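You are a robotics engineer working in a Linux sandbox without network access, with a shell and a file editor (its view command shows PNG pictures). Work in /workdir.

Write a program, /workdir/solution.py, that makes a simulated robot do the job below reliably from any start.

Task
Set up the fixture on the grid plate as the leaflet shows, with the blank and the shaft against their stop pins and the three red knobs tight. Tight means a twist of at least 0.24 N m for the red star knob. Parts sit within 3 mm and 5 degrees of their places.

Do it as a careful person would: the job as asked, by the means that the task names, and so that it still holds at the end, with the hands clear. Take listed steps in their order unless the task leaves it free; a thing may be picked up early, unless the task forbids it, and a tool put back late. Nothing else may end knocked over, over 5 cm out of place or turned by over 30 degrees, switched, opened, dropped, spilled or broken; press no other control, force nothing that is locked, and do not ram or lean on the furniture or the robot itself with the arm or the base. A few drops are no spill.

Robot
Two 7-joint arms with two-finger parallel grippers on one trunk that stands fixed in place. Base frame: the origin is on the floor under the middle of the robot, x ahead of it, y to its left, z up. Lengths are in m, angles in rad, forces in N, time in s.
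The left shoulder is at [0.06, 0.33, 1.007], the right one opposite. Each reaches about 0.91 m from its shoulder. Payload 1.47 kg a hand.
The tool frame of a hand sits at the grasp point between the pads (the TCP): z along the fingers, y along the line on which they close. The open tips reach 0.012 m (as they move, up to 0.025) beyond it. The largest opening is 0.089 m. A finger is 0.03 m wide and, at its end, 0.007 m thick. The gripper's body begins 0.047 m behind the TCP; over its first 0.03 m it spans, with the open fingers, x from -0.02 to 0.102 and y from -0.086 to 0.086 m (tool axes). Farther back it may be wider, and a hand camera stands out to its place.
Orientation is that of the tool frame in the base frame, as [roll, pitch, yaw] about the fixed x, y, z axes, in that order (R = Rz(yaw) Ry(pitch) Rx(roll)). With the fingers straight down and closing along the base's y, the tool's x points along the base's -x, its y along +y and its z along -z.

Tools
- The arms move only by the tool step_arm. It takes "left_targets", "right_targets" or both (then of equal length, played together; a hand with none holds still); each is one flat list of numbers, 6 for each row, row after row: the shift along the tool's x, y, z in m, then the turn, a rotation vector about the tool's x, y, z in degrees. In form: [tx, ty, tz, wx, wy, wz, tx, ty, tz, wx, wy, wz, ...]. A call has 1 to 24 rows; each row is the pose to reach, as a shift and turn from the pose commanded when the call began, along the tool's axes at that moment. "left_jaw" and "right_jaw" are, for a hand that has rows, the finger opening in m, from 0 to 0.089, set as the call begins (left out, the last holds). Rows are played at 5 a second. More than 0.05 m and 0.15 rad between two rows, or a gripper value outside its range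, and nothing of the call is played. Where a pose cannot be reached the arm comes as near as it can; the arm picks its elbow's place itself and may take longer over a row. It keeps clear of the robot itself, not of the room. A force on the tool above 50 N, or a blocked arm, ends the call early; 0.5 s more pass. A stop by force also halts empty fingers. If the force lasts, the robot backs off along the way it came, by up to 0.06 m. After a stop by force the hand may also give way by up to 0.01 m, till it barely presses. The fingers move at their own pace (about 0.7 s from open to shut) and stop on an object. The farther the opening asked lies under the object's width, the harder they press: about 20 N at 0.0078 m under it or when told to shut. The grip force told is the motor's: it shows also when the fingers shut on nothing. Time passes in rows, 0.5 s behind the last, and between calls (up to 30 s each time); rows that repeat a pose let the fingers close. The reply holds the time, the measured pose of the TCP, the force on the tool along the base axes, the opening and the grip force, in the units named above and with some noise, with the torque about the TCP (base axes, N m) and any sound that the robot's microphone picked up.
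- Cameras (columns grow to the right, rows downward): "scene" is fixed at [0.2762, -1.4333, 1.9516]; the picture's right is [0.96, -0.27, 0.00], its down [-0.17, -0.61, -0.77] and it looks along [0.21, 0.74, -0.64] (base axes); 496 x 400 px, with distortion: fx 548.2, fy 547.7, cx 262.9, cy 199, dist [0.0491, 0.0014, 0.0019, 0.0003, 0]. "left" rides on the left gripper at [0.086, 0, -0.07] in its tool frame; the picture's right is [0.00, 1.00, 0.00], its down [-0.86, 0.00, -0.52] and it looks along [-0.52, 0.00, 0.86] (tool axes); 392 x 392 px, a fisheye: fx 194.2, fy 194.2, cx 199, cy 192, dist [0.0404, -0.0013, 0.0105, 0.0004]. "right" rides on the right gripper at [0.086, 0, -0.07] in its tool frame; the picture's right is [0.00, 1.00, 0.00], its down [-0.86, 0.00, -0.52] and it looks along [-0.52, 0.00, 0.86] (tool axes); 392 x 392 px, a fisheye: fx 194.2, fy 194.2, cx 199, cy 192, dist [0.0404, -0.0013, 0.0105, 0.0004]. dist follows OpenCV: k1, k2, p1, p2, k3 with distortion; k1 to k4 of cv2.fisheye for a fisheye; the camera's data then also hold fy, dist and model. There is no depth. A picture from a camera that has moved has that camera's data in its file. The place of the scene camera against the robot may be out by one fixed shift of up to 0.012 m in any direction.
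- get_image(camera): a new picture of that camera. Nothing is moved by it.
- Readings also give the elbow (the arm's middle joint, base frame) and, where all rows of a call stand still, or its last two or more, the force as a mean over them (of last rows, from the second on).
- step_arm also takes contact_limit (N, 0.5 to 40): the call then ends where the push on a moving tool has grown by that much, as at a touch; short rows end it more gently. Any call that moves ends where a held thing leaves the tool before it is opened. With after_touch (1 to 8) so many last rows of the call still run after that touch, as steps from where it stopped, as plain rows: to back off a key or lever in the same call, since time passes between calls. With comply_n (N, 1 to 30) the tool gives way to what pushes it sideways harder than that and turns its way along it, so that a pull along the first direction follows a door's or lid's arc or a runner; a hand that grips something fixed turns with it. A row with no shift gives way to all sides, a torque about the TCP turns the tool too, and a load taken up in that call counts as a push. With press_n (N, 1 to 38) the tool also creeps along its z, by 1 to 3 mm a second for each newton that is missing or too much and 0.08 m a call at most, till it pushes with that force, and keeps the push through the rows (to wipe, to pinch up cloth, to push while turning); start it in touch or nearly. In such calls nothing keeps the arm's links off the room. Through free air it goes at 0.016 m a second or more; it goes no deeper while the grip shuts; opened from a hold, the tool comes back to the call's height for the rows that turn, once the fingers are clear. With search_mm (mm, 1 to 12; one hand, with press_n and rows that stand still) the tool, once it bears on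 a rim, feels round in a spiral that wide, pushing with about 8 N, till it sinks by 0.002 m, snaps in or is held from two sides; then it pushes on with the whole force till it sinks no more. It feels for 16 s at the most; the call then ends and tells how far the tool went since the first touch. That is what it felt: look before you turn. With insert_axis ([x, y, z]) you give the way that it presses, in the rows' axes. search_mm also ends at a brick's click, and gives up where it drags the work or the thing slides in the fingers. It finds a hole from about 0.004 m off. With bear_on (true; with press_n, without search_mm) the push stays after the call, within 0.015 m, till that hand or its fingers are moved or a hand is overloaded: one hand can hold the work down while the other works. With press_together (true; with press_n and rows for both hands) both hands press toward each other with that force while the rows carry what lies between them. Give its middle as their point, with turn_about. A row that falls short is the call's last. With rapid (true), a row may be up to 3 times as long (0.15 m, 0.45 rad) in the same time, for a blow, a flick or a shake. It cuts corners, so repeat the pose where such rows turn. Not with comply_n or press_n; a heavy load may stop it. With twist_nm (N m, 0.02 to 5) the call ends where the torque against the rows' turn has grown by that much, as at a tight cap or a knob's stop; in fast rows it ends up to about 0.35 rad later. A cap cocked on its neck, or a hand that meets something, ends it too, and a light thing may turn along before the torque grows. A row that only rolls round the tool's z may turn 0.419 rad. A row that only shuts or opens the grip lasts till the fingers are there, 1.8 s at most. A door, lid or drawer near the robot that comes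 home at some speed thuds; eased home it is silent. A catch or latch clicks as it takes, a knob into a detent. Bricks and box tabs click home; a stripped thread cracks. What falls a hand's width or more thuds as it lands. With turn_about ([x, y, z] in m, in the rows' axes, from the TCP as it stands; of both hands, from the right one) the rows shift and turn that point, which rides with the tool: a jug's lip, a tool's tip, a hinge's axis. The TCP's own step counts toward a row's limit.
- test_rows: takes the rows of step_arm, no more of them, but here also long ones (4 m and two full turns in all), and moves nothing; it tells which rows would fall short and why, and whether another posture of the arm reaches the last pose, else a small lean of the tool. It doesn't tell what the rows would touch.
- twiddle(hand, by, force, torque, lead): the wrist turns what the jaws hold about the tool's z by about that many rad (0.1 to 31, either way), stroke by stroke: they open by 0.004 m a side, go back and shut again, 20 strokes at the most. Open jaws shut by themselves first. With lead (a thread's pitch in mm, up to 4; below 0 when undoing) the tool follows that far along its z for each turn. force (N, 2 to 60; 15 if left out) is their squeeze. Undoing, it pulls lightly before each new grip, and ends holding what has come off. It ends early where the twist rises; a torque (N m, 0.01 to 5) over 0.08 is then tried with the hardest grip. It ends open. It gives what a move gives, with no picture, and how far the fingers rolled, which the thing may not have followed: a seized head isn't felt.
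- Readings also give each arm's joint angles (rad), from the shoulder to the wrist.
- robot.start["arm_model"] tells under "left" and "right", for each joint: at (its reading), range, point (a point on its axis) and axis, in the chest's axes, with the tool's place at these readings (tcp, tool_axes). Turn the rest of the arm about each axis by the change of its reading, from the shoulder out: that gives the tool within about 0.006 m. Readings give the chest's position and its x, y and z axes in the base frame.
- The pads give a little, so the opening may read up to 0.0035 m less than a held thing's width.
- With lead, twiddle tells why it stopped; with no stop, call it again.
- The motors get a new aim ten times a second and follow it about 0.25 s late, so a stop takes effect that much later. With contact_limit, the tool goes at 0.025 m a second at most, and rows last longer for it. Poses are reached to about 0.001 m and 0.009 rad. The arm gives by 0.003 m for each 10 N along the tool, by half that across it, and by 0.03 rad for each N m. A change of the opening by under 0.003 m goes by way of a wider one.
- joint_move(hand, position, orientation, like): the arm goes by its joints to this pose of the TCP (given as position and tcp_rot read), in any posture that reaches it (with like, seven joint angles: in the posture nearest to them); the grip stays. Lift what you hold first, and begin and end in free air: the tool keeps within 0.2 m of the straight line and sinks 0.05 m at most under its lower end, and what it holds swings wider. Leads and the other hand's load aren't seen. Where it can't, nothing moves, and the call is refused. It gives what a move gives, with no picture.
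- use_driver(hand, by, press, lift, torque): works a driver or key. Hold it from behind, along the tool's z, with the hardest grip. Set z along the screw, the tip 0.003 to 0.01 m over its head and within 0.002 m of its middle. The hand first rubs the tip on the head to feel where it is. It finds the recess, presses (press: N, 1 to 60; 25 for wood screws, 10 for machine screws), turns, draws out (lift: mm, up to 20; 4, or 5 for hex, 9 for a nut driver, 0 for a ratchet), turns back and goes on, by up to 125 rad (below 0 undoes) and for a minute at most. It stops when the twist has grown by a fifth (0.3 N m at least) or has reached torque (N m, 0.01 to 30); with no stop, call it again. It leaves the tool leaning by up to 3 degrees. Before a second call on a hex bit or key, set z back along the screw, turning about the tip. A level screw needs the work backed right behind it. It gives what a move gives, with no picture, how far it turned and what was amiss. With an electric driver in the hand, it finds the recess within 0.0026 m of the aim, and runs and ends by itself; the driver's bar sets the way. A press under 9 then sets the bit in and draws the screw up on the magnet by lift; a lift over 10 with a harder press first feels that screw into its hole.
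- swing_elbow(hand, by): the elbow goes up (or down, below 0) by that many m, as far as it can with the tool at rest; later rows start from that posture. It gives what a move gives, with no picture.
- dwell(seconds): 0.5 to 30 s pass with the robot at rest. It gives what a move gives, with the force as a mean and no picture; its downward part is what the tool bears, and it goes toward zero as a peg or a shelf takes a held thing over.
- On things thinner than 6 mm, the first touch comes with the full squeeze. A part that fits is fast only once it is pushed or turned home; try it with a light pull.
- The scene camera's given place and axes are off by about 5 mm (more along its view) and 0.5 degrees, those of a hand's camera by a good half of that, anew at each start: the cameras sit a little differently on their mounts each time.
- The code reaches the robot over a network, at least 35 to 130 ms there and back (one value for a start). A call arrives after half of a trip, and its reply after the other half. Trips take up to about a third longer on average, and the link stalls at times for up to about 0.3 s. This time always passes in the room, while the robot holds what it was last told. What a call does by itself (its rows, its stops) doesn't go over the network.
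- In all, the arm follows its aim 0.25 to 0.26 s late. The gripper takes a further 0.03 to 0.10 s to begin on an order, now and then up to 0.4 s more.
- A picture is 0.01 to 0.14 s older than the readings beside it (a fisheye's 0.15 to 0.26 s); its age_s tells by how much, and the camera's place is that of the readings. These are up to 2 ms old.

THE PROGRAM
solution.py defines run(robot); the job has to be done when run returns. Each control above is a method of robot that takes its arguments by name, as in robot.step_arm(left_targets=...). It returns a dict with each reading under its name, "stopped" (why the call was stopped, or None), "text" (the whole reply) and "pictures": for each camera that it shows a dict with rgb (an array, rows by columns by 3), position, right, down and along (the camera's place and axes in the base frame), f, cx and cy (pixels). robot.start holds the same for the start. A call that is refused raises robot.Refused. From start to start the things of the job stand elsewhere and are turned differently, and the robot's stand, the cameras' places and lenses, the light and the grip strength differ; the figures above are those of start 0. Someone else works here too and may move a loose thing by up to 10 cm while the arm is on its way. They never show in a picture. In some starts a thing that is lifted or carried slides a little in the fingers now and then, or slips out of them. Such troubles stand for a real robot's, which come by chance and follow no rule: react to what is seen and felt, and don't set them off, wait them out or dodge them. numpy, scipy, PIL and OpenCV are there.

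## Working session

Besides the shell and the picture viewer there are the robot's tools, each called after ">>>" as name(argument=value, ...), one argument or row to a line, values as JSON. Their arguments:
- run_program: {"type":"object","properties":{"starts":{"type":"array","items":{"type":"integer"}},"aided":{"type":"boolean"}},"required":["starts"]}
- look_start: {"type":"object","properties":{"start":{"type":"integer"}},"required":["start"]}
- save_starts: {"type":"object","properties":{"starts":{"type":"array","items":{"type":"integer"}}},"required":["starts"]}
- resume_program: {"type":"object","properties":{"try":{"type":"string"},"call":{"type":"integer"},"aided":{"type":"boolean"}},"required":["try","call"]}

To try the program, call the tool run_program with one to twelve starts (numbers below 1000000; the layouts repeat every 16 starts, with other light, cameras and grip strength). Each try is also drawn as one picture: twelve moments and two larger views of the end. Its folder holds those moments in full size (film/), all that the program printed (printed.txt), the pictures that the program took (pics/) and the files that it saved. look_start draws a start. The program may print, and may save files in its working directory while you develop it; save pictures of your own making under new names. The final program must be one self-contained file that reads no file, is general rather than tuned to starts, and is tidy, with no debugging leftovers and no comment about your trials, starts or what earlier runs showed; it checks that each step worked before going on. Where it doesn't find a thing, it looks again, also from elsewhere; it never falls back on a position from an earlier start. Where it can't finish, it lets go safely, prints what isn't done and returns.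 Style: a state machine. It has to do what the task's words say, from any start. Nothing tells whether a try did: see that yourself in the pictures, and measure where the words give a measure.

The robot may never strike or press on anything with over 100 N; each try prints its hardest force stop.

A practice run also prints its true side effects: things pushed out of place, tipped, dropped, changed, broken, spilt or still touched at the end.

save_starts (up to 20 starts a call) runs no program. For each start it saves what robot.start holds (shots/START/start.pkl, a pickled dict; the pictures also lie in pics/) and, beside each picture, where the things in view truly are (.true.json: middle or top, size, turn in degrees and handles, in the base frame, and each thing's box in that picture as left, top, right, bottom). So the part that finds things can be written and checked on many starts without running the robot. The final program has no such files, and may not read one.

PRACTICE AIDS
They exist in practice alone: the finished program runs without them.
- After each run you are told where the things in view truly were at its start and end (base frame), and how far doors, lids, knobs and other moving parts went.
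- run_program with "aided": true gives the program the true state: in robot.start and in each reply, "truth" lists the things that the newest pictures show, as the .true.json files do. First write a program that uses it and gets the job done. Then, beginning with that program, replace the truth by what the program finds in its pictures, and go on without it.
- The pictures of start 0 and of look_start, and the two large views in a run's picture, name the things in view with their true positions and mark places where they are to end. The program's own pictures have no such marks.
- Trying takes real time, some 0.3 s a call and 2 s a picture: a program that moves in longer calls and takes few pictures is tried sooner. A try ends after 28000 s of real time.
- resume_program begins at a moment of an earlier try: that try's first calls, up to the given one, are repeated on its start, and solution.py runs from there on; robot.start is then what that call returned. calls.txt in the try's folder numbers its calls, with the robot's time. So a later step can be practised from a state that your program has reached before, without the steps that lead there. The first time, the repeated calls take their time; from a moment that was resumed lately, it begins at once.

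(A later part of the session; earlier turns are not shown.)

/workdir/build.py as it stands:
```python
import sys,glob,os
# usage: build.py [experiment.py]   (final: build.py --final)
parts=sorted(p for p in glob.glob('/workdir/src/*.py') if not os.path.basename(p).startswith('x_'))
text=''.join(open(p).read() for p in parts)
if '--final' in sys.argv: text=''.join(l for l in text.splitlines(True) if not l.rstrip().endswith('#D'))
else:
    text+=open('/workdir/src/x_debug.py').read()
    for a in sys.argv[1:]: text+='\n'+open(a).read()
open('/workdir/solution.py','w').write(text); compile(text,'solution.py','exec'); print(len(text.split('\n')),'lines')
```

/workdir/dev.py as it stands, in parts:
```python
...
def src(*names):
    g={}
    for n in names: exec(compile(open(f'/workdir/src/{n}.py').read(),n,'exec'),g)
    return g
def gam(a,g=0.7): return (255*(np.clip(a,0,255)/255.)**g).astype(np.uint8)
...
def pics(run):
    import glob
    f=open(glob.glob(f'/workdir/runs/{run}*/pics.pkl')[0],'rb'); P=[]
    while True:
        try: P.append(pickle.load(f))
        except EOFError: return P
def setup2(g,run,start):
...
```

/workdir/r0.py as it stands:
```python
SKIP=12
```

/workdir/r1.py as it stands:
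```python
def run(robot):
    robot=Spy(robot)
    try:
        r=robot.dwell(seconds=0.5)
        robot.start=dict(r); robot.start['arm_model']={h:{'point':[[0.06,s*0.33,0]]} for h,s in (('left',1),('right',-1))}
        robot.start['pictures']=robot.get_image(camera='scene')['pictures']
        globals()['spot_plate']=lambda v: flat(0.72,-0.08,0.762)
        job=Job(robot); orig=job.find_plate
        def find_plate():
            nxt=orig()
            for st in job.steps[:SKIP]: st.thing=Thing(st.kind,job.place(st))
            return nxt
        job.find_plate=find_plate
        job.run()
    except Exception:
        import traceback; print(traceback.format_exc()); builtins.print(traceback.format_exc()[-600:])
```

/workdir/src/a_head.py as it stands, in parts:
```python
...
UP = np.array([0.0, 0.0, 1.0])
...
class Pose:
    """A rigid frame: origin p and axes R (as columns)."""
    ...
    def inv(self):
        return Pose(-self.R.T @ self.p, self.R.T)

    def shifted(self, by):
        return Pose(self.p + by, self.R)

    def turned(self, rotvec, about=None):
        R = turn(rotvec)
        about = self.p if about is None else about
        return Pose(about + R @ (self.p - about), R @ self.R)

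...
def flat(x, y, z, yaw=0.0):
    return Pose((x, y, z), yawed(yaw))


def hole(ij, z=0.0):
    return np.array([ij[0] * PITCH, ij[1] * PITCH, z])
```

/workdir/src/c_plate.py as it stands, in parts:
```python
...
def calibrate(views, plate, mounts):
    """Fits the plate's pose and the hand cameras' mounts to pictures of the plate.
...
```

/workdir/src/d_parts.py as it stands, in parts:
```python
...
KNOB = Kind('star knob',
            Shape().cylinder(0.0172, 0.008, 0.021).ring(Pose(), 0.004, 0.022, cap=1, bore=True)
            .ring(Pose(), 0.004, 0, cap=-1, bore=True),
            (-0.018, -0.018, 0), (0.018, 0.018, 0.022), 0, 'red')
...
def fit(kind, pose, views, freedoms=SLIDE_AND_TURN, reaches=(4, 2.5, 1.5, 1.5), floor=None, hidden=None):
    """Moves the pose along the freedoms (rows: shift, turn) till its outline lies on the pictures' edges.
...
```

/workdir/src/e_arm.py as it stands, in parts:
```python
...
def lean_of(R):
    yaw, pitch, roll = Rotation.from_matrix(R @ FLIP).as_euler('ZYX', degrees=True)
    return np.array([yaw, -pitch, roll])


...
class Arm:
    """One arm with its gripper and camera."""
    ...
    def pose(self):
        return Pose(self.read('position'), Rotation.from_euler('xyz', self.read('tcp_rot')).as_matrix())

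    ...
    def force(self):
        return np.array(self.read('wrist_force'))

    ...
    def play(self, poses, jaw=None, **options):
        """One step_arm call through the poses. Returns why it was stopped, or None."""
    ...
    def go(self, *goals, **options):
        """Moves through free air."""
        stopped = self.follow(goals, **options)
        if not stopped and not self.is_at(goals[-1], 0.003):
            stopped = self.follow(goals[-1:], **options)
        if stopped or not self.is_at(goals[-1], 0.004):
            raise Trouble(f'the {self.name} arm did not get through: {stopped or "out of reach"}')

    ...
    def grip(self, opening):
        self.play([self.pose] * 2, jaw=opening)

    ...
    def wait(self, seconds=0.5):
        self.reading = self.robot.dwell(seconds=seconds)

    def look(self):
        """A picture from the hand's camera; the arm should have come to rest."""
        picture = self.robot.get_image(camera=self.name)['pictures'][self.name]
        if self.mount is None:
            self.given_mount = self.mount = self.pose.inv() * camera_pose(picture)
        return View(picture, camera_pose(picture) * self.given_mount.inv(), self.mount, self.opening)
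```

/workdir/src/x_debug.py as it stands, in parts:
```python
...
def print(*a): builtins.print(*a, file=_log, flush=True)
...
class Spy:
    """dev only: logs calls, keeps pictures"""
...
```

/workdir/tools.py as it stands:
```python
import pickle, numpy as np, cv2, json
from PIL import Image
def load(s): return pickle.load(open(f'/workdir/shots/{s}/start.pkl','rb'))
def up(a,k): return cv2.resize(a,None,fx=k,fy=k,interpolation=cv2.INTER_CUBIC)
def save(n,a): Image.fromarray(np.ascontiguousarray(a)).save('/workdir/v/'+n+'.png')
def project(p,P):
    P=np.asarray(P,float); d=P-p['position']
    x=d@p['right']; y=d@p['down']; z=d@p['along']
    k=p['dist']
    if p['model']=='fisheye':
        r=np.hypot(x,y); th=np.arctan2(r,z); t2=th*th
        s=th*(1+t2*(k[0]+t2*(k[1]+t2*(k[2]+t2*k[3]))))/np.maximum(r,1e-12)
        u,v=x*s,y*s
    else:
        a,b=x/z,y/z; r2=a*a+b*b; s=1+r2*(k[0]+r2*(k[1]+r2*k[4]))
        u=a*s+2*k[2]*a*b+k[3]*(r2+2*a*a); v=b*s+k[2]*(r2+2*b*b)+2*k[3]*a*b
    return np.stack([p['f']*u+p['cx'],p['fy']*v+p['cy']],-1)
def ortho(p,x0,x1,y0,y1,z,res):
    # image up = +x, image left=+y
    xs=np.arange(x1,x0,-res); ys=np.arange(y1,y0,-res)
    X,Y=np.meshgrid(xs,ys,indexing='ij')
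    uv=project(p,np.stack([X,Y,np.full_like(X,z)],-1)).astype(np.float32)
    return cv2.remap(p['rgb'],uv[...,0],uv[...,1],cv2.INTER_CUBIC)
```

```bash
cd /workdir; ./lg 013
```

```text
== unfold None
== find_plate None
plate [ 0.7198 -0.0805  0.7624] -0.05395055955881327 0.18848495402030327
== search_bench shaft
found blank [ 0.8592 -0.3465  0.7404] 165.27822679575053 0.9463270306587219 0.8061871
found shaft [ 0.8159 -0.4887  0.7634] 28.4664938292802 0.6903563737869263 0.43417606
found star knob [ 0.5897 -0.4367  0.7404] 0.0 0.8898632526397705 0.9078341
found star knob [ 0.6608 -0.4523  0.7404] 0.0 0.8772629499435425 0.8896965
found star knob [ 0.6113 -0.5356  0.7404] 0.0 0.8752648234367371 0.89617485
found strap clamp [ 0.6641 -0.3292  0.7404] 114.18486212289545 0.6504511833190918 0.8591394
found strap clamp [ 0.5577 -0.2318  0.7404] 107.92120862057304 0.6255854368209839 0.8843957
found strap clamp [ 0.5905 -0.3273  0.7404] 83.96594453419245 0.6218888163566589 0.8038167
== plan shaft
plan 3.073526375843207 right 35 [ 0.8159 -0.4887  0.7634] 28.4664938292802 [ 0.7278 -0.105   0.8011] -0.05395055955881327 False
refit [-1.2335  0.8187  0.    ] -1.0360832216335716 0.45985794
width 0.0302 [0.0356 0.8097 0.352 ]
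in hand [0.23 0.   0.46 0.4 ] 0.0302
in hand [ 4.39 -4.14  6.28  0.57] 0.0302
== lay_shaft shaft
down False [-0.0833 -0.7725 -2.2728]
behind False
push True [2.225  0.2491 0.2262]
placed [ 0.6109 -0.0483  0.    ] 0.10176141489623072 0.62772304
== plan blank
plan 0.3665271363714967 right 35 [ 0.8592 -0.3465  0.7404] -14.721773204249486 [0.7219 0.0035 0.7744] -0.05395055955881327 False
refit [0.194  0.1995 0.    ] -0.12368766498980399 0.99358976
width 0.0557 [-0.1544 -0.3723  0.4504]
in hand [-1.11  0.    0.03  0.59] 0.0557
in hand [-1.21 -2.54  1.76  0.98] 0.0557
== lay_blank blank
down False [-1.0666 -2.1767  2.3829]
y False [-1.3666  1.8233  1.7829]
x True [0.6334 2.1233 1.5829]
z True [0.7334 1.8233 0.2829]
placed [0.3168 0.9508 0.    ] -0.8533760293900607 0.6883189
== plan strap clamp
plan 1.589381996788821 left 35 [ 0.5577 -0.2318  0.7404] 107.92120862057304 [0.7799 0.0094 0.8104] 179.9460494404412 False
refit [-0.3289  0.2572  0.    ] 1.6567235923990893 0.5927347
width 0.0241 [ 0.3019  0.2902 -0.0485]
in hand [-0.84  0.    0.16  0.4 ] 0.0241
in hand [-0.05  1.52  5.34  0.58] 0.0241
== slip_on strap clamp
sink [0.9034 0.8759 0.1147]
placed [-0.1103 -0.3257  0.    ] -0.06466441940901291 0.68965375
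== plan strap clamp
plan 0.9787588546729236 right 20 [ 0.5905 -0.3273  0.7404] 83.96594453419245 [ 0.7198 -0.1405  0.8104] 89.94604944044119 False
refit [0.1491 1.103  0.    ] 0.710710722218181 0.5277328
width 0.024 [ 0.1571 -0.4833 -0.579 ]
in hand [-0.52  0.    0.09  0.64] 0.024
in hand [-0.73 -0.43  0.28  0.69] 0.024
== slip_on strap clamp
sink [ 0.4118  0.3169 -0.0935]
placed [ 0.0341 -0.5353  0.    ] 0.14013897363994943 0.82250285
== plan strap clamp
plan 1.0254036344861106 right 15 [ 0.6641 -0.3292  0.7404] 114.18486212289545 [0.6599 0.0095 0.8104] -0.05395055955881327 False
refit [0.3278 0.5893 0.    ] 1.161490605518523 0.621938
width 0.024 [ 0.1019 -1.0537  0.4153]
in hand [0.11 0.   0.3  0.76] 0.024
in hand [0.8  1.52 1.19 0.65] 0.024
== slip_on strap clamp
sink [ 0.2385 -0.4332  0.3099]
placed [ 0.3056 -0.8544  0.    ] 0.16493433257119333 0.8854897
== plan star knob
plan 0.37776422021842954 right 35 [ 0.6113 -0.5356  0.7404] -19.999999999999993 [0.7799 0.0094 0.8224] -0.05395055955881327 False
refit [-0.2361  0.384   0.    ] 0.0 0.8857143
width 0.0353 [ 0.1228  0.2008 -0.3768]
in hand [0.36 0.   0.2  0.79] 0.0353
in hand [ 1.96 -0.44  4.31  0.81] 0.0353
== screw_on star knob
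down True [-0.1735  0.4765  8.9857]
```

```bash
cd /workdir && awk '/== lay_shaft/,/== plan blank/' runs/013_start0/log.txt | cut -c1-190; awk '/== lay_blank/,/== plan strap/' runs/013_start0/log.txt | cut -c1-190; tail -6 runs/013_start0/log.txt | cut -c1-190; cat > sheet.py <<'E'
import sys
from dev import *
run=sys.argv[1]; P=pics(run)
if len(sys.argv)==2: print([(i,p['tag']) for i,p in enumerate(P)]); sys.exit()
crop=sys.argv[2]; idx=[int(a) for a in sys.argv[3:]]
f={'full':lambda a:a,'mid':lambda a:up(a[70:300,85:315],2),'near':lambda a:up(a[130:290,120:280],3)}[crop]
ims=[f(gam(P[i]['rgb'],0.65)).copy() for i in idx]
for im,i in zip(ims,idx): cv2.putText(im,f"{i} {P[i]['tag']}",(4,14),0,0.5,(255,255,0),1)
n=min(4,len(ims))
while len(ims)%n: ims.append(ims[0]*0)
save('a',np.vstack([np.hstack(ims[k:k+n]) for k in range(0,len(ims),n)]))
E
python3 sheet.py 013_start0
```

```text
== lay_shaft shaft
  #42 561.6 step r n3 [0.7208, -0.1055, 0.8661] [-0.1, 35.4, 0.3] F[-0.8, 0.6, -3.5] T[-0.01, 0.01, 0.02] o0.0302 g20.2 q4=1.78   
  #43 562.8 step r n3 [0.7215, -0.1045, 0.8663] [-0.1, 35.4, 0.3] F[0.9, -0.3, -2.2] T[0.0, 0.03, -0.03] o0.0302 g20.1 q4=1.777   
  #44 563.9 step r n3 [0.7215, -0.1045, 0.8664] [-0.1, 35.4, 0.3] F[-0.1, -0.3, -2.7] T[-0.01, 0.02, -0.01] o0.0302 g19.6 q4=1.777   
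  #45 567.7 step r n16 [0.7212, -0.1058, 0.819] [-0.1, 35.4, 0.3] F[0.8, -2.2, 1.1] T[-0.03, 0.0, 0.02] o0.0302 g20.0 q4=1.78 {'contact_limit': 4}  
down False [-0.0833 -0.7725 -2.2728]
  #46 568.7 step r n2 [0.7211, -0.1051, 0.8184] [0.0, 35.4, 0.1] F[0.0, -1.1, -1.7] T[-0.06, 0.0, -0.01] o0.0335 g0.1 q4=1.777 {'right_jaw': 0.034}  
  #47 572.4 step r n16 [0.7214, -0.1055, 0.8783] [-0.1, 35.4, 0.3] F[0.9, 0.5, -0.5] T[-0.01, 0.0, 0.0] o0.0335 g0.1 q4=1.777   
  #48 pic 15 right
  #49 574.2 step r n6 [0.6251, -0.1099, 0.871] [-0.1, 25.0, -0.3] F[0.3, -0.1, -0.8] T[-0.02, -0.01, 0.03] o0.0001 g15.9 q4=2.033 {'right_jaw': 0.0}  
  #50 577.7 step r n10 [0.6258, -0.1104, 0.8114] [-0.1, 25.0, -0.3] F[0.6, 0.8, 0.8] T[-0.04, 0.0, 0.01] o0.0001 g17.0 q4=2.049 {'contact_limit': 4}  
behind False
  #51 582.1 step r n21 [0.6402, -0.1102, 0.8115] [-0.1, 25.0, -0.3] F[-1.7, -0.4, -0.2] T[0.01, 0.07, -0.01] o0.0001 g14.4 q4=1.993 {'contact_limit': 8} STOP 19: touch 
push True [2.225  0.2491 0.2262]
  #52 583.9 step r n6 [0.6267, -0.1103, 0.872] [0.0, 24.9, 0.1] F[-0.4, -0.4, 0.6] T[-0.01, 0.0, 0.01] o0.0001 g16.1 q4=2.03   
== check shaft
  #53 pic 16 right
placed [ 0.6109 -0.0483  0.    ] 0.10176141489623072 0.62772304
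== choose shaft
== plan blank
== lay_blank blank
  #65 604.8 step r n3 [0.7155, -0.0001, 0.8361] [0.2, 35.0, -0.0] F[-0.1, -0.6, -4.8] T[0.0, 0.04, -0.02] o0.0557 g19.5 q4=1.553   
  #66 606.0 step r n3 [0.7154, 0.0012, 0.8362] [0.2, 35.0, -0.0] F[-0.1, 0.7, -4.7] T[-0.01, 0.04, 0.0] o0.0557 g20.1 q4=1.55   
  #67 607.1 step r n3 [0.7157, 0.0, 0.8363] [0.2, 35.0, -0.0] F[0.1, 0.3, -6.0] T[0.02, 0.02, 0.0] o0.0557 g19.5 q4=1.552   
  #68 608.3 step r n3 [0.715, 0.0013, 0.8368] [0.2, 35.0, -0.0] F[-0.4, 0.0, -5.8] T[0.04, 0.02, -0.01] o0.0557 g19.7 q4=1.55   
  #69 610.9 step r n10 [0.7158, 0.0013, 0.8116] [0.2, 35.0, -0.0] F[0.1, -0.1, -5.8] T[0.0, 0.03, -0.01] o0.0557 g19.7 q4=1.543 {'contact_limit': 5}  
down False [-1.0666 -2.1767  2.3829]
  #70 613.5 step r n10 [0.7155, 0.0053, 0.811] [0.2, 35.0, -0.3] F[-0.5, -2.6, -3.6] T[-0.12, 0.01, 0.02] o0.0557 g19.6 q4=1.529 {'contact_limit': 4}  
y False [-1.3666  1.8233  1.7829]
  #71 615.3 step r n9 [0.7175, 0.0056, 0.8108] [0.3, 34.7, -0.6] F[-0.4, -1.3, -5.1] T[-0.06, 0.04, 0.0] o0.0557 g19.6 q4=1.511 {'contact_limit': 4} STOP 6: touch 
x True [0.6334 2.1233 1.5829]
  #72 617.7 step r n10 [0.7176, 0.0053, 0.8095] [0.1, 34.9, -0.3] F[-1.4, -1.9, -5.0] T[-0.05, -0.01, -0.02] o0.0557 g20.1 q4=1.517 {'contact_limit': 8} STOP 9: touch 
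z True [0.7334 1.8233 0.2829]
== release blank
  #73 618.8 step r n2 [0.7177, 0.0054, 0.8097] [0.1, 34.9, -0.3] F[-0.2, -0.2, 0.6] T[-0.02, -0.03, -0.03] o0.0608 g0.1 q4=1.517 {'right_jaw': 0.061}  
  #74 620.8 step r n7 [0.7176, 0.0051, 0.8594] [0.1, 34.9, -0.3] F[-0.3, -0.7, -1.1] T[-0.02, -0.03, -0.02] o0.0608 g0.0 q4=1.518   
== check blank
  #75 pic 19 right
placed [0.3168 0.9508 0.    ] -0.8533760293900607 0.6883189
== choose blank
== plan strap clamp
  #148 744.7 step r n3 [0.7733, 0.01, 0.8671] [0.2, 35.3, -0.1] F[0.4, -0.2, -0.1] T[-0.03, 0.01, 0.03] o0.0353 g20.1 q4=1.155   
  #149 745.8 step r n3 [0.7733, 0.01, 0.8669] [0.2, 35.3, -0.1] F[-0.4, 0.0, -0.2] T[-0.03, 0.02, -0.03] o0.0353 g20.0 q4=1.155   
  #150 747.0 step r n3 [0.7739, 0.0087, 0.8659] [0.2, 35.3, -0.1] F[-0.1, -0.6, 0.4] T[0.02, -0.01, 0.0] o0.0353 g20.0 q4=1.155   
  #151 748.1 step r n3 [0.7739, 0.0094, 0.8666] [0.2, 35.3, -0.1] F[0.3, -0.3, 1.0] T[-0.02, 0.02, -0.01] o0.0353 g20.1 q4=1.154   
  #152 750.2 step r n16 [0.7732, 0.0099, 0.8646] [0.2, 35.3, -0.1] F[-1.3, 0.2, 0.5] T[0.02, -0.03, -0.01] o0.0353 g20.0 q4=1.155 {'contact_limit': 4} STOP 8: touch 
down True [-0.1735  0.4765  8.9857]
[(0, ''), (1, 'find_plate None'), (2, 'find_plate None'), (3, 'find_plate None'), (4, 'find_plate None'), (5, 'find_plate None'), (6, 'find_plate None'), (7, 'find_plate None'), (8, 'find_plate None'), (9, 'search_bench shaft'), (10, 'search_bench shaft'), (11, 'search_bench shaft'), (12, 'search_bench shaft'), (13, 'approach shaft'), (14, 'carry shaft'), (15, 'lay_shaft shaft'), (16, 'check shaft'), (17, 'approach blank'), (18, 'carry blank'), (19, 'check blank'), (20, 'approach strap clamp'), (21, 'carry strap clamp'), (22, 'check strap clamp'), (23, 'approach strap clamp'), (24, 'carry strap clamp'), (25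, 'check strap clamp'), (26, 'approach strap clamp'), (27, 'carry strap clamp'), (28, 'check strap clamp'), (29, 'approach star knob'), (30, 'carry star knob')]
```

```bash
cd /workdir && python3 sheet.py 013_start0 mid 13 14 15 16 18 19 20 21 22 28 29 30
```

```text
(no output)
```

View /workdir/v/a.png

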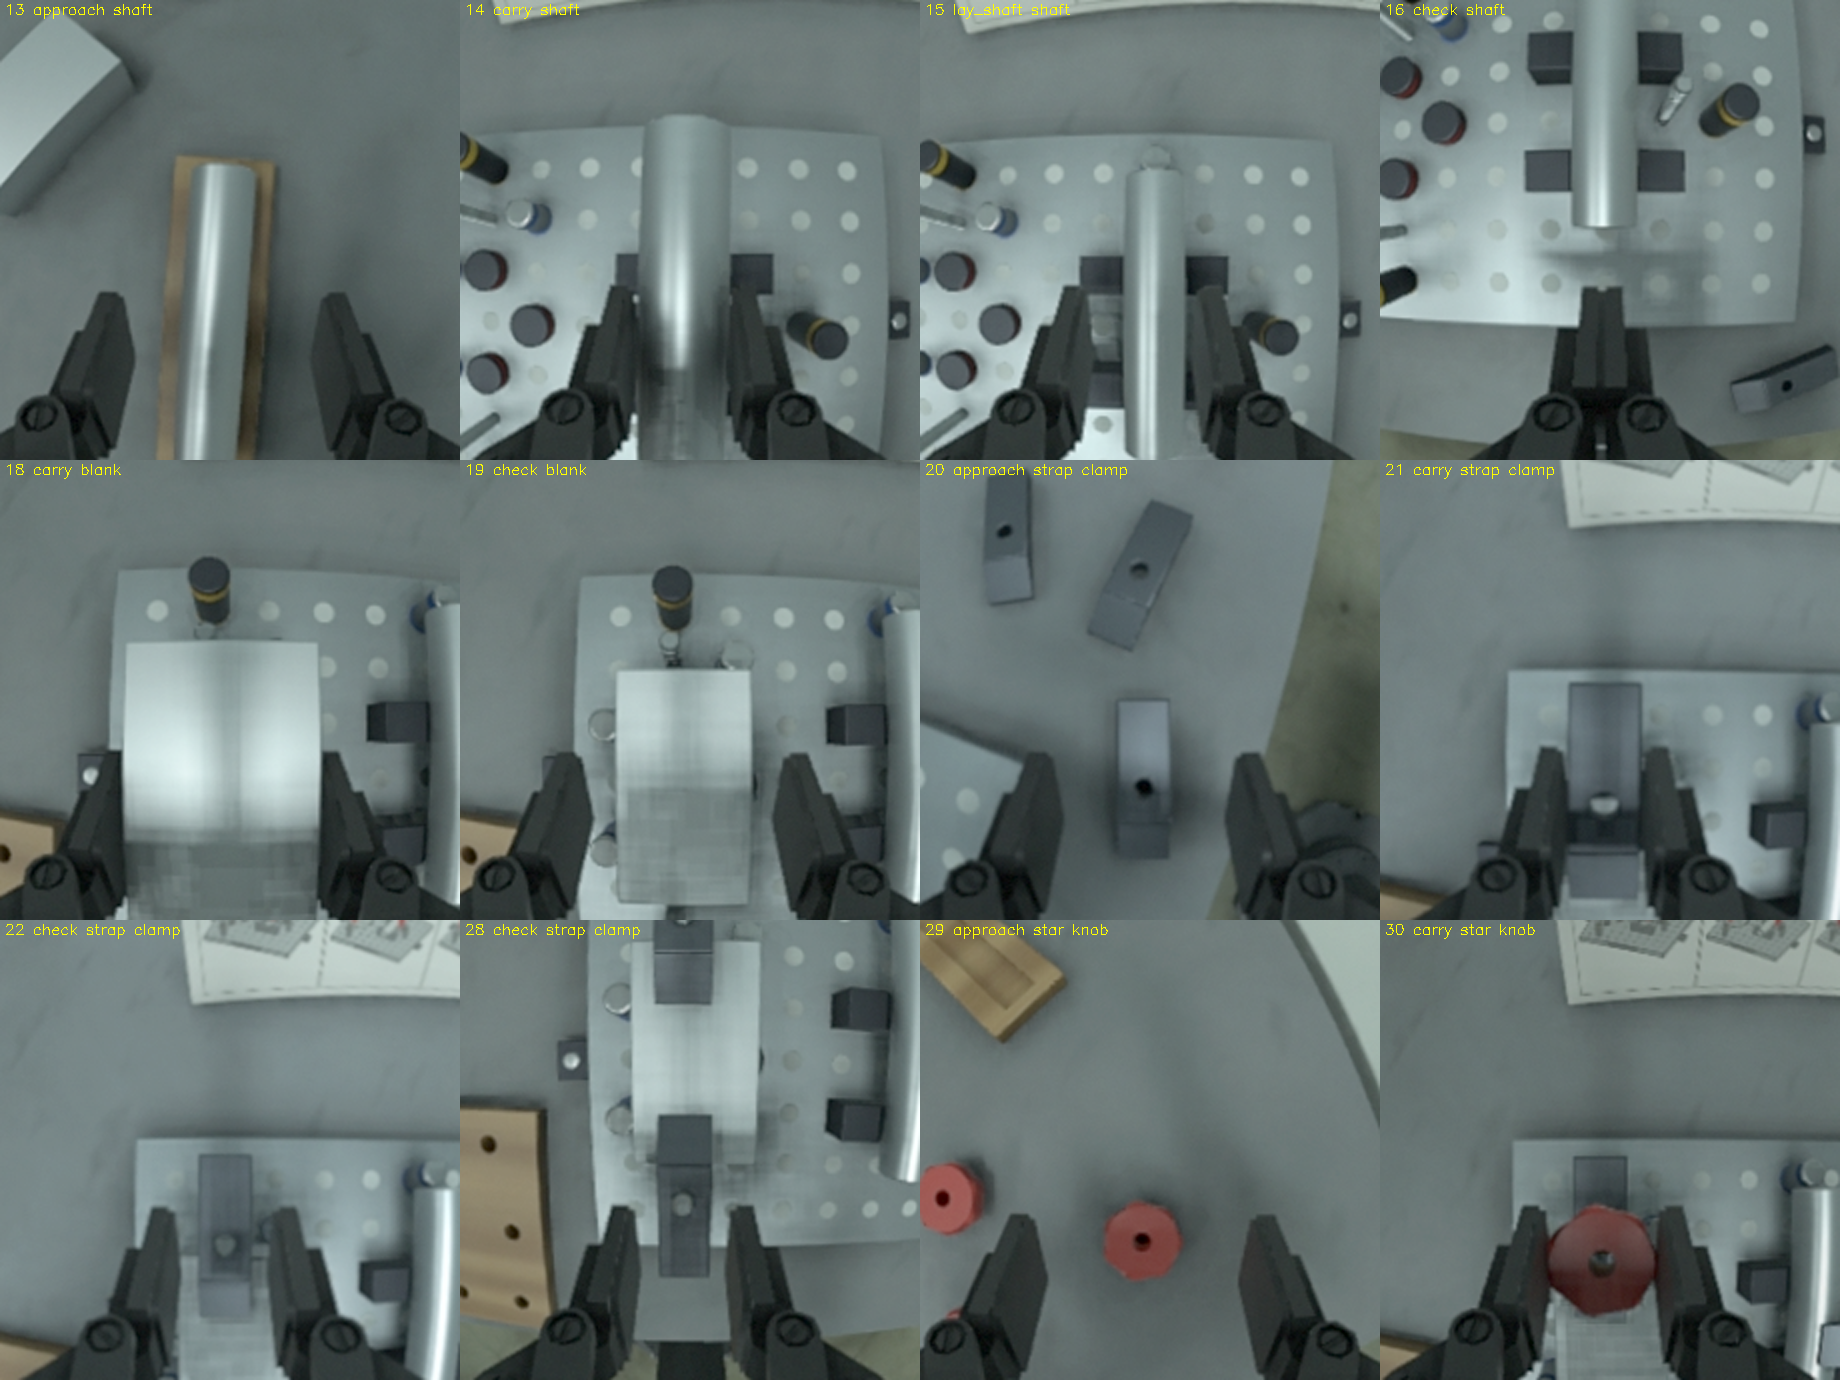

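```bash
cd /workdir && tail -2 runs/013_start0/calls.txt
cat > e5.py <<'E'
def run(robot):
    robot=Spy(robot)
    r=robot.dwell(seconds=0.5)
    robot.start=dict(r); robot.start['arm_model']={h:{'point':[[0.06,s*0.33,0]]} for h,s in (('left',1),('right',-1))}
    a=Arm(robot,'right'); axis=np.array([0.7799,0.0095,0.83])
    def arc(deg,dz=0,**kw):
        n=int(np.ceil(abs(deg)/8)); p0=a.pose
        rows=[p0.turned(np.radians(deg*(k+1)/n)*UP,axis).shifted(dz*(k+1)/n*UP) for k in range(n)]
        st=a.play(rows+rows[-1:]*2,**kw)
        tq=a.torque+np.cross(a.pose.p-axis,a.force); print('arc',deg,'z',a.pose.p[2],'twist',round(tq[2],3),'F',a.force,st); return st
    def tr():
        a.look(); print([ (t['centre'],t.get('turn_deg',t)) for t in robot.truth if 'knob' in t['name'] and t['centre'][2]>0.8])
    tr()
    arc(-20,-0.001); tr()
    for k in range(12):
        a.grip(0.047); arc(80); a.grip(0); 
        st=arc(-80,-0.0003,twist_nm=0.3,turn_about=None) if 0 else arc(-80,-0.0003,twist_nm=0.3)
        if k%3==0 or st: tr()
        if st: break
    a.grip(0.047); a.go(a.pose.shifted(0.05*UP)); tr()
E
python3 build.py e5.py
```

```text
427 748.1 s step_arm
428 750.2 s step_arm
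1134 lines
```

>>> resume_program(
  try="013_start0",
  call=428,
  aided=true,
)

```text
start 0: the program ran to its end; ended at 856 s after 59 calls; force stops 0; side effects: none; picture: runs/014_start0/film.png
truly, at the start (base frame, m): red-banded rest pad middle [0.566, 0.334, 0.76], turned -94.0 degrees; red-banded rest pad middle [0.563, 0.283, 0.76], turned -94.0 degrees; red-banded rest pad middle [0.559, 0.232, 0.76], turned -94.0 degrees; blue-banded stop pin middle [0.556, 0.181, 0.768], turned -94.0 degrees; blue-banded stop pin middle [0.553, 0.13, 0.768], turned -94.0 degrees; blue-banded stop pin middle [0.624, 0.33, 0.768], turned -94.0 degrees; blue-banded stop pin middle [0.621, 0.279, 0.768], turned -94.0 degrees; yellow-banded heel post middle [0.617, 0.228, 0.778], turned -94.0 degrees; yellow-banded heel post middle [0.614, 0.177, 0.778], turned -94.0 degrees; yellow-banded heel post middle [0.611, 0.126, 0.778], turned -94.0 degrees; black vee block middle [0.681, 0.284, 0.768], turned -94.0 degrees; black vee block middle [0.673, 0.164, 0.768], turned -94.0 degrees; square aluminium blank middle [0.86, -0.346, 0.758], turned -105.0 degrees; turned aluminium shaft middle [0.815, -0.484, 0.763], turned -65.0 degrees; steel strap clamp middle [0.59, -0.328, 0.746], turned -96.0 degrees; steel strap clamp middle [0.558, -0.233, 0.746], turned -72.0 degrees
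truly, at the end (base frame, m): red-banded rest pad middle [0.69, 0.01, 0.762], turned -111.0 degrees; red-banded rest pad middle [0.75, 0.01, 0.762], turned -111.0 degrees; red-banded rest pad middle [0.72, -0.02, 0.762], turned -110.0 degrees; blue-banded stop pin middle [0.811, -0.11, 0.771], turned -123.0 degrees; blue-banded stop pin middle [0.781, -0.02, 0.77], turned -71.0 degrees; blue-banded stop pin middle [0.69, 0.041, 0.77], turned -162.0 degrees; blue-banded stop pin middle [0.75, 0.041, 0.77], turned -128.0 degrees; yellow-banded heel post middle [0.63, 0.01, 0.78], turned -100.0 degrees; yellow-banded heel post middle [0.81, 0.01, 0.78], turned -80.0 degrees; yellow-banded heel post middle [0.72, -0.17, 0.78], turned -49.0 degrees; black vee block middle [0.75, -0.11, 0.77], turned -90.0 degrees; black vee block middle [0.69, -0.11, 0.77], turned -90.0 degrees; square aluminium blank middle [0.723, 0.005, 0.792], turned -90.0 degrees; turned aluminium shaft middle [0.734, -0.11, 0.795], turned -90.0 degrees; steel strap clamp middle [0.72, -0.143, 0.816], turned -90.0 degrees; steel strap clamp middle [0.782, 0.01, 0.816], turned 0.0 degrees
```

```bash
cd /workdir; cat runs/014_start0/log.txt | cut -c1-330 | head -70
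```

```text
  #1 751.2 dwel r n0 [0.7734, 0.0099, 0.8646] [0.2, 35.3, -0.1] F[-0.3, -0.6, 0.9] T[-0.02, -0.02, -0.05] o0.0348 g19.7 q4=1.155 {'seconds': 0.5}  
  #2 pic 0 right
[]
  #3 752.9 step r n5 [0.7735, 0.0121, 0.8644] [-19.8, 35.4, -0.0] F[0.3, -0.9, 1.6] T[0.02, -0.05, -0.04] o0.0348 g19.6 q4=0.88   
arc -20 z 0.8644 twist -0.035 F [ 0.3 -0.9  1.6] None
  #4 pic 1 right
[]
  #5 754.1 step r n2 [0.7736, 0.012, 0.8636] [-19.8, 35.4, -0.0] F[0.2, -0.2, -1.3] T[0.03, -0.01, 0.0] o0.0474 g0.1 q4=0.881 {'right_jaw': 0.047}  
  #6 757.1 step r n12 [0.7762, 0.0036, 0.8636] [59.8, 35.4, 0.4] F[1.3, 0.3, -0.1] T[0.01, 0.0, -0.01] o0.0474 g0.0 q4=1.042   
arc 80 z 0.8636 twist -0.003 F [ 1.3  0.3 -0.1] None
  #7 758.5 step r n2 [0.7765, 0.0033, 0.8635] [59.8, 35.4, 0.4] F[1.6, -0.4, -0.3] T[0.01, -0.02, -0.03] o0.0357 g19.6 q4=1.042 {'right_jaw': 0.0}  
  #8 761.4 step r n12 [0.773, 0.0125, 0.8636] [-19.9, 35.3, 0.2] F[0.3, 1.3, -0.1] T[0.05, 0.02, -0.03] o0.0357 g19.5 q4=0.892 {'twist_nm': 0.3}  
arc -80 z 0.8636 twist -0.04 F [ 0.3  1.3 -0.1] None
  #9 pic 2 right
[]
  #10 762.6 step r n2 [0.773, 0.0118, 0.8632] [-19.9, 35.3, 0.2] F[0.2, -0.3, -0.6] T[0.0, 0.0, 0.01] o0.0467 g0.0 q4=0.894 {'right_jaw': 0.047}  
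  #11 765.6 step r n12 [0.777, 0.0032, 0.864] [60.2, 35.2, -0.3] F[-0.9, 0.2, -0.3] T[0.04, 0.01, 0.01] o0.0467 g0.1 q4=1.045   
arc 80 z 0.864 twist 0.004 F [-0.9  0.2 -0.3] None
  #12 766.8 step r n2 [0.7761, 0.0034, 0.8632] [60.2, 35.3, -0.1] F[-1.9, 1.2, -0.6] T[0.07, -0.01, 0.03] o0.0359 g19.3 q4=1.044 {'right_jaw': 0.0}  
  #13 769.7 step r n12 [0.7732, 0.0126, 0.863] [-19.8, 35.0, -0.0] F[-3.6, 2.4, -0.8] T[0.05, 0.12, 0.01] o0.0359 g20.5 q4=0.874 {'twist_nm': 0.3}  
arc -80 z 0.863 twist 0.005 F [-3.6  2.4 -0.8] None
  #14 770.9 step r n2 [0.7734, 0.0121, 0.8631] [-19.9, 35.3, -0.1] F[0.0, -0.1, -0.3] T[0.01, 0.03, 0.02] o0.0472 g0.1 q4=0.881 {'right_jaw': 0.047}  
  #15 773.8 step r n12 [0.7763, 0.0031, 0.863] [60.3, 35.5, -0.1] F[0.6, 0.4, 0.4] T[0.01, -0.02, 0.04] o0.0472 g0.0 q4=1.049   
arc 80 z 0.863 twist 0.042 F [0.6 0.4 0.4] None
  #16 775.0 step r n2 [0.776, 0.0033, 0.8629] [60.3, 35.5, -0.1] F[-0.1, 0.0, -0.5] T[0.0, 0.01, -0.01] o0.0351 g19.9 q4=1.049 {'right_jaw': 0.0}  
  #17 777.9 step r n12 [0.773, 0.0128, 0.8628] [-19.8, 35.3, -0.2] F[-3.8, 0.4, 0.8] T[0.07, 0.07, 0.04] o0.0353 g19.5 q4=0.878 {'twist_nm': 0.3}  
arc -80 z 0.8628 twist 0.05 F [-3.8  0.4  0.8] None
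  #18 779.1 step r n2 [0.7739, 0.0125, 0.8626] [-19.8, 35.3, -0.2] F[-0.1, 0.6, -0.1] T[0.0, 0.03, -0.01] o0.0473 g0.0 q4=0.871 {'right_jaw': 0.047}  
  #19 782.0 step r n12 [0.7758, 0.0037, 0.8631] [60.2, 35.5, -0.2] F[-0.8, -0.2, 0.3] T[0.01, 0.01, -0.02] o0.0473 g0.0 q4=1.056   
arc 80 z 0.8631 twist -0.024 F [-0.8 -0.2  0.3] None
  #20 783.2 step r n2 [0.776, 0.0034, 0.8632] [60.1, 35.7, -0.3] F[2.5, 0.2, 1.0] T[0.05, 0.08, 0.04] o0.0355 g19.7 q4=1.061 {'right_jaw': 0.0}  
  #21 786.2 step r n12 [0.7728, 0.0126, 0.8631] [-19.6, 35.7, -0.6] F[-0.1, 0.4, 2.9] T[0.01, 0.03, 0.0] o0.0355 g19.4 q4=0.874 {'twist_nm': 0.3}  
arc -80 z 0.8631 twist -0.003 F [-0.1  0.4  2.9] None
  #22 pic 3 right
[]
  #23 787.4 step r n2 [0.7726, 0.0127, 0.8623] [-19.6, 35.7, -0.6] F[0.4, 0.7, -1.3] T[0.01, 0.0, 0.02] o0.0466 g0.1 q4=0.878 {'right_jaw': 0.047}  
  #24 790.3 step r n12 [0.7756, 0.003, 0.8625] [60.8, 35.7, -0.8] F[0.6, -0.1, -1.2] T[0.02, 0.0, 0.01] o0.0466 g0.1 q4=1.066   
arc 80 z 0.8625 twist 0.014 F [ 0.6 -0.1 -1.2] None
  #25 791.5 step r n2 [0.7757, 0.0028, 0.8623] [60.8, 35.6, -0.8] F[-0.9, -0.6, -0.1] T[0.0, 0.01, 0.01] o0.0361 g20.0 q4=1.066 {'right_jaw': 0.0}  
  #26 794.4 step r n12 [0.7723, 0.0131, 0.8624] [-19.1, 35.6, -0.8] F[-0.4, 1.2, 0.4] T[0.04, 0.02, 0.01] o0.0361 g19.9 q4=0.881 {'twist_nm': 0.3}  
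arc -80 z 0.8624 twist 0.002 F [-0.4  1.2  0.4] None
  #27 795.6 step r n2 [0.7725, 0.0126, 0.8626] [-19.1, 35.6, -0.8] F[-0.2, 0.3, 0.7] T[-0.02, -0.01, 0.0] o0.0473 g0.1 q4=0.883 {'right_jaw': 0.047}  
  #28 798.5 step r n12 [0.7756, 0.0026, 0.8619] [60.4, 35.5, -0.5] F[-0.5, 0.4, -0.4] T[-0.04, 0.0, 0.0] o0.0473 g0.1 q4=1.068   
arc 80 z 0.8619 twist -0.005 F [-0.5  0.4 -0.4] None
  #29 799.7 step r n2 [0.7756, 0.0026, 0.8619] [60.3, 35.4, -0.5] F[-1.0, -0.9, -0.8] T[0.0, 0.0, -0.03] o0.035 g19.5 q4=1.068 {'right_jaw': 0.0}  
  #30 802.7 step r n12 [0.7719, 0.013, 0.8617] [-19.4, 35.6, -0.3] F[-0.3, 1.4, 0.2] T[0.07, 0.04, -0.01] o0.0347 g19.5 q4=0.901 {'twist_nm': 0.3}  
arc -80 z 0.8617 twist -0.02 F [-0.3  1.4  0.2] None
  #31 803.8 step r n2 [0.7721, 0.0129, 0.8618] [-19.8, 35.6, -0.3] F[0.0, 0.1, 0.7] T[-0.03, 0.0, -0.02] o0.0474 g0.1 q4=0.892 {'right_jaw': 0.047}  
  #32 806.8 step r n12 [0.7757, 0.0021, 0.8618] [60.4, 35.8, -0.3] F[0.0, -0.2, 0.0] T[0.02, 0.04, -0.01] o0.0474 g0.0 q4=1.065   
arc 80 z 0.8618 twist -0.009 F [ 0.  -0.2  0. ] None
  #33 808.1 step r n2 [0.7754, 0.0023, 0.8618] [60.4, 35.8, -0.3] F[-1.3, -0.4, 0.4] T[0.0, -0.01, -0.03] o0.0358 g20.0 q4=1.066 {'right_jaw': 0.0}  
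  #34 811.1 step r n12 [0.7718, 0.0133, 0.8619] [-19.7, 35.6, -0.4] F[-1.0, 1.8, -0.3] T[0.03, 0.06, -0.01] o0.0358 g20.3 q4=0.888 {'twist_nm': 0.3}  
arc -80 z 0.8619 twist -0.021 F [-1.   1.8 -0.3] None
  #35 pic 4 right
[]
  #36 812.3 step r n2 [0.7725, 0.0118, 0.8618] [-19.7, 35.6, -0.4] F[0.0, 0.4, 0.9] T[-0.01, 0.0, 0.0] o0.0469 g0.1 q4=0.89 {'right_jaw': 0.047}  
  #37 815.3 step r n12 [0.7762, 0.0036, 0.8617] [60.5, 35.3, -0.5] F[0.5, -0.1, 0.0] T[0.01, 0.0, -0.03] o0.0469 g0.1 q4=1.052   
arc 80 z 0.8617 twist -0.027 F [ 0.5 -0.1  0. ] None
  #38 816.9 step r n2 [0.7763, 0.0035, 0.8617] [60.5, 35.4, -0.4] F[0.5, 0.1, -0.5] T[0.02, 0.03, 0.02] o0.0359 g19.5 q4=1.052 {'right_jaw': 0.0}  
  #39 819.9 step r n12 [0.7727, 0.0125, 0.8612] [-19.6, 35.8, -0.3] F[3.3, 3.6, 0.6] T[0.02, 0.01, 0.04] o0.0359 g20.1 q4=0.894 {'twist_nm': 0.3}  
arc -80 z 0.8612 twist 0.004 F [3.3 3.6 0.6] None
  #40 821.5 step r n2 [0.7727, 0.0126, 0.8612] [-19.6, 35.8, -0.4] F[-0.5, -0.4, -0.1] T[0.0, 0.02, -0.05] o0.0473 g0.0 q4=0.89 {'right_jaw': 0.047}  
  #41 824.4 step r n12 [0.7764, 0.0021, 0.8614] [60.4, 36.1, -0.2] F[-0.5, 0.5, 0.5] T[0.03, -0.02, -0.01] o0.0473 g0.1 q4=1.07   
arc 80 z 0.8614 twist -0.015 F [-0.5  0.5  0.5] None
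  #42 825.6 step r n2 [0.7756, 0.0025, 0.8612] [60.4, 36.0, -0.1] F[-1.1, 1.1, 1.0] T[0.0, -0.02, 0.0] o0.0353 g20.6 q4=1.072 {'right_jaw': 0.0}  
  #43 828.5 step r n12 [0.7719, 0.0128, 0.861] [-19.9, 35.9, -0.1] F[-3.4, 0.4, -0.7] T[0.09, 0.09, -0.01] o0.0348 g20.4 q4=0.904 {'twist_nm': 0.3}  
arc -80 z 0.861 twist -0.002 F [-3.4  0.4 -0.7] None
  #44 829.7 step r n2 [0.7727, 0.0119, 0.8605] [-19.9, 35.9, -0.1] F[-0.1, 0.3, -0.3] T[0.01, 0.01, 0.0] o0.0474 g0.1 q4=0.904 {'right_jaw': 0.047}  
  #45 832.6 step r n12 [0.7762, 0.0036, 0.8605] [60.2, 36.0, -0.2] F[0.4, -0.5, -0.5] T[-0.02, 0.02, -0.01] o0.0474 g0.1 q4=1.07   
arc 80 z 0.8605 twist -0.006 F [ 0.4 -0.5 -0.5] None
```

```bash
cd /workdir && python3 sheet.py 014_start0 near 0 1 3 6; cat > t11.py <<'E'
from dev import *
g=src('a_head','b_view','c_plate','d_parts','e_arm'); globals().update(g)
np.set_printoptions(precision=2,suppress=True)
P0,nom,view0=setup2(g,'013_start0',0)
V={'right':[view0(i) for i in range(1,5)],'left':[view0(i) for i in range(5,9)]}
plate,m,e=calibrate(V,flat(.72,-.08,.762),nom)
P,_,view=setup2(g,'014_start0',0)
for i in range(len(P)):
    v=view(i,m); out=[]
    for z in (0.060,0.064,0.068):
        place=plate*Pose(hole((2,3),z)); q,sup=fit(KNOB,place,[v],np.eye(6)[:3],reaches=(3,2,1.5,1.5,1.5))
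        out.append((np.round((plate.inv()*q).p*1000,1),round(float(sup),2)))
    print(i,v.tool.p*1000,out)
    print([(t['name'],t['centre']) for t in P[i]['truth'] if 'knob' in t['name']])
E
python3 t11.py
```

```text
0 [773.4   9.9 864.6] [(array([60.3, 90.1, 66.6]), 0.73), (array([60.3, 90.1, 66.6]), 0.76), (array([60.3, 90.1, 67. ]), 0.75)]
[]
1 [774.    11.86 864.56] [(array([60.6, 89.5, 66.7]), 0.62), (array([60.7, 89.5, 67. ]), 0.66), (array([60.6, 89.5, 66.8]), 0.62)]
[]
2 [773.21  12.21 863.42] [(array([59.7, 90.3, 64.6]), 0.63), (array([59.8, 90.1, 65.2]), 0.68), (array([59.7, 90.1, 65.1]), 0.66)]
[]
3 [772.86  12.6  862.83] [(array([59.6, 90.2, 64.6]), 0.64), (array([59.6, 90.2, 64.6]), 0.67), (array([59.6, 90.2, 64.5]), 0.62)]
[]
4 [772.08  12.89 861.58] [(array([59.6, 90. , 65.1]), 0.7), (array([59.7, 90. , 66. ]), 0.75), (array([59.7, 90. , 66. ]), 0.73)]
[]
5 [773.43  12.33 860.4 ] [(array([59.3, 90.8, 60.8]), 0.71), (array([59.4, 90.6, 61.9]), 0.69), (array([59.3, 90.8, 61.1]), 0.69)]
[]
6 [771.06  13.86 910.52] [(array([59.3, 90.4, 60.9]), 0.87), (array([59.3, 90.4, 60.9]), 0.87), (array([59.3, 90.4, 60.8]), 0.87)]
[]
```

View /workdir/v/a.png

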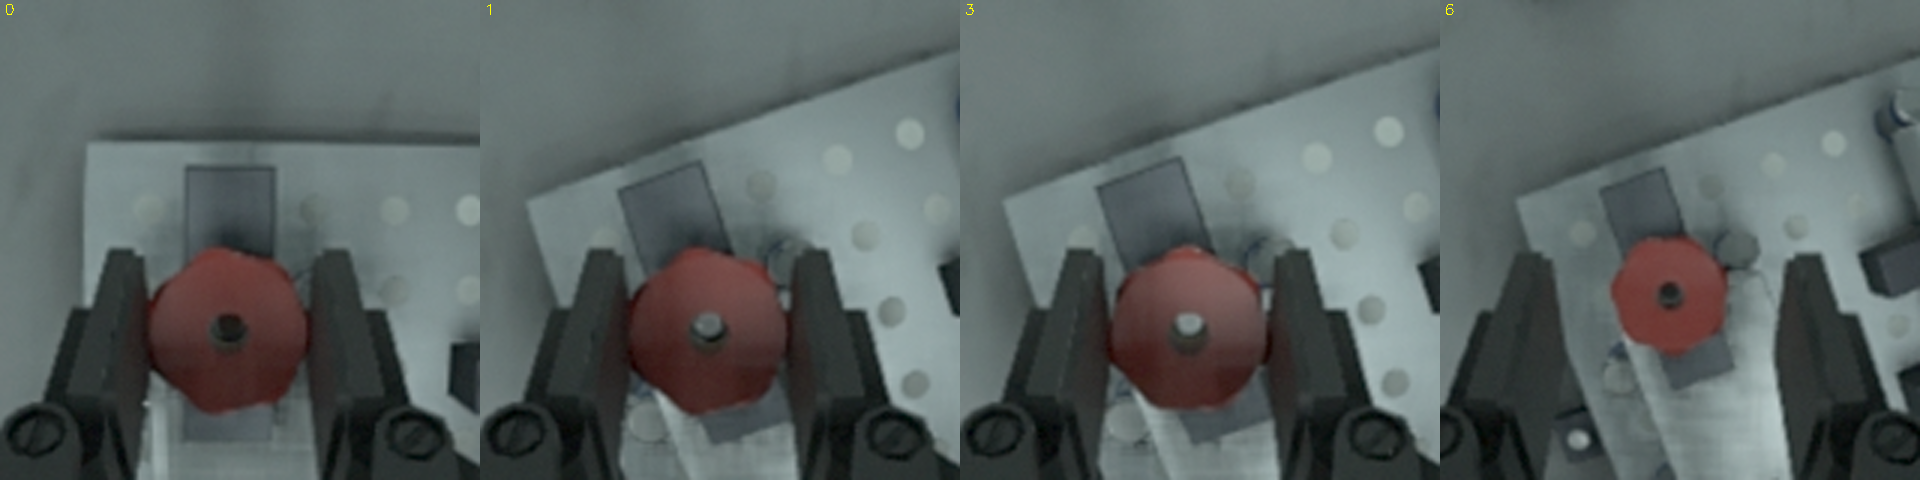

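```bash
cd /workdir && cat > e5.py <<'E'
def run(robot):
    robot=Spy(robot)
    r=robot.dwell(seconds=0.5)
    robot.start=dict(r); robot.start['arm_model']={h:{'point':[[0.06,s*0.33,0]]} for h,s in (('left',1),('right',-1))}
    a=Arm(robot,'right'); axis=np.array([0.7799,0.0097,0.83]); base=a.pose
    def arc(to,z,step=8,**kw):
        y0=lean_of(a.pose.R)[0]; n=int(np.ceil(abs(to-y0)/step))
        rows=[base.turned(np.radians(y0+(to-y0)*(k+1)/n)*UP,axis).shifted(z*UP) for k in range(n)]
        st=a.play(rows+rows[-1:]*2,**kw)
        tq=a.torque+np.cross(a.pose.p-axis,a.force)
        if a.opening<0.04: print('arc to',round(lean_of(a.pose.R)[0],1),'z',a.pose.p[2],'twist',round(tq[2],3),'F',a.force,a.opening,st)
        return st
    z=-0.002
    arc(-20,z)
    for k in range(32):
        a.grip(0.047); arc(70,z); a.grip(0); z-=0.0003
        st=arc(-20,z,twist_nm=0.15)
        if st: break
    a.look()
    for k in range(4):
        a.wait(1); tq=a.torque+np.cross(a.pose.p-axis,a.force); print('dwell',tq,a.force)
        a.grip(0.047); arc(50,z); a.grip(0)
        for j in range(6):
            arc(lean_of(a.pose.R)[0]-4,z,step=2)
            if (a.torque+np.cross(a.pose.p-axis,a.force))[2]>0.3+0.1*k: break
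        a.look()
    a.grip(0.047); a.go(a.pose.shifted(0.05*UP)); a.look()
E
python3 build.py e5.py
```

```text
1141 lines
```

>>> resume_program(
  try="013_start0",
  call=428,
  aided=true,
)

```text
start 0: the program ran to its end; ended at 1051 s after 151 calls; force stops 0; side effects: none; picture: runs/015_start0/film.png
truly, at the start (base frame, m): red-banded rest pad middle [0.566, 0.334, 0.76], turned -94.0 degrees; red-banded rest pad middle [0.563, 0.283, 0.76], turned -94.0 degrees; red-banded rest pad middle [0.559, 0.232, 0.76], turned -94.0 degrees; blue-banded stop pin middle [0.556, 0.181, 0.768], turned -94.0 degrees; blue-banded stop pin middle [0.553, 0.13, 0.768], turned -94.0 degrees; blue-banded stop pin middle [0.624, 0.33, 0.768], turned -94.0 degrees; blue-banded stop pin middle [0.621, 0.279, 0.768], turned -94.0 degrees; yellow-banded heel post middle [0.617, 0.228, 0.778], turned -94.0 degrees; yellow-banded heel post middle [0.614, 0.177, 0.778], turned -94.0 degrees; yellow-banded heel post middle [0.611, 0.126, 0.778], turned -94.0 degrees; black vee block middle [0.681, 0.284, 0.768], turned -94.0 degrees; black vee block middle [0.673, 0.164, 0.768], turned -94.0 degrees; square aluminium blank middle [0.86, -0.346, 0.758], turned -105.0 degrees; turned aluminium shaft middle [0.815, -0.484, 0.763], turned -65.0 degrees; steel strap clamp middle [0.59, -0.328, 0.746], turned -96.0 degrees; steel strap clamp middle [0.558, -0.233, 0.746], turned -72.0 degrees
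truly, at the end (base frame, m): red-banded rest pad middle [0.72, -0.02, 0.762], turned -110.0 degrees; blue-banded stop pin middle [0.811, -0.11, 0.771], turned -123.0 degrees; blue-banded stop pin middle [0.781, -0.02, 0.77], turned -73.0 degrees; blue-banded stop pin middle [0.69, 0.041, 0.77], turned -162.0 degrees; blue-banded stop pin middle [0.75, 0.04, 0.77], turned -125.0 degrees; yellow-banded heel post middle [0.63, 0.01, 0.78], turned -100.0 degrees; yellow-banded heel post middle [0.81, 0.01, 0.78], turned -79.0 degrees; yellow-banded heel post middle [0.72, -0.17, 0.78], turned -49.0 degrees; black vee block middle [0.75, -0.11, 0.77], turned -90.0 degrees; black vee block middle [0.69, -0.11, 0.77], turned -90.0 degrees; square aluminium blank middle [0.723, 0.005, 0.792], turned -90.0 degrees; turned aluminium shaft middle [0.734, -0.11, 0.795], turned -90.0 degrees; steel strap clamp middle [0.72, -0.143, 0.816], turned -90.0 degrees; steel strap clamp middle [0.781, 0.01, 0.816], turned 0.0 degrees; steel strap clamp middle [0.659, 0.011, 0.816], turned -176.0 degrees; red star knob middle [0.591, -0.436, 0.751], turned -82.0 degrees
```

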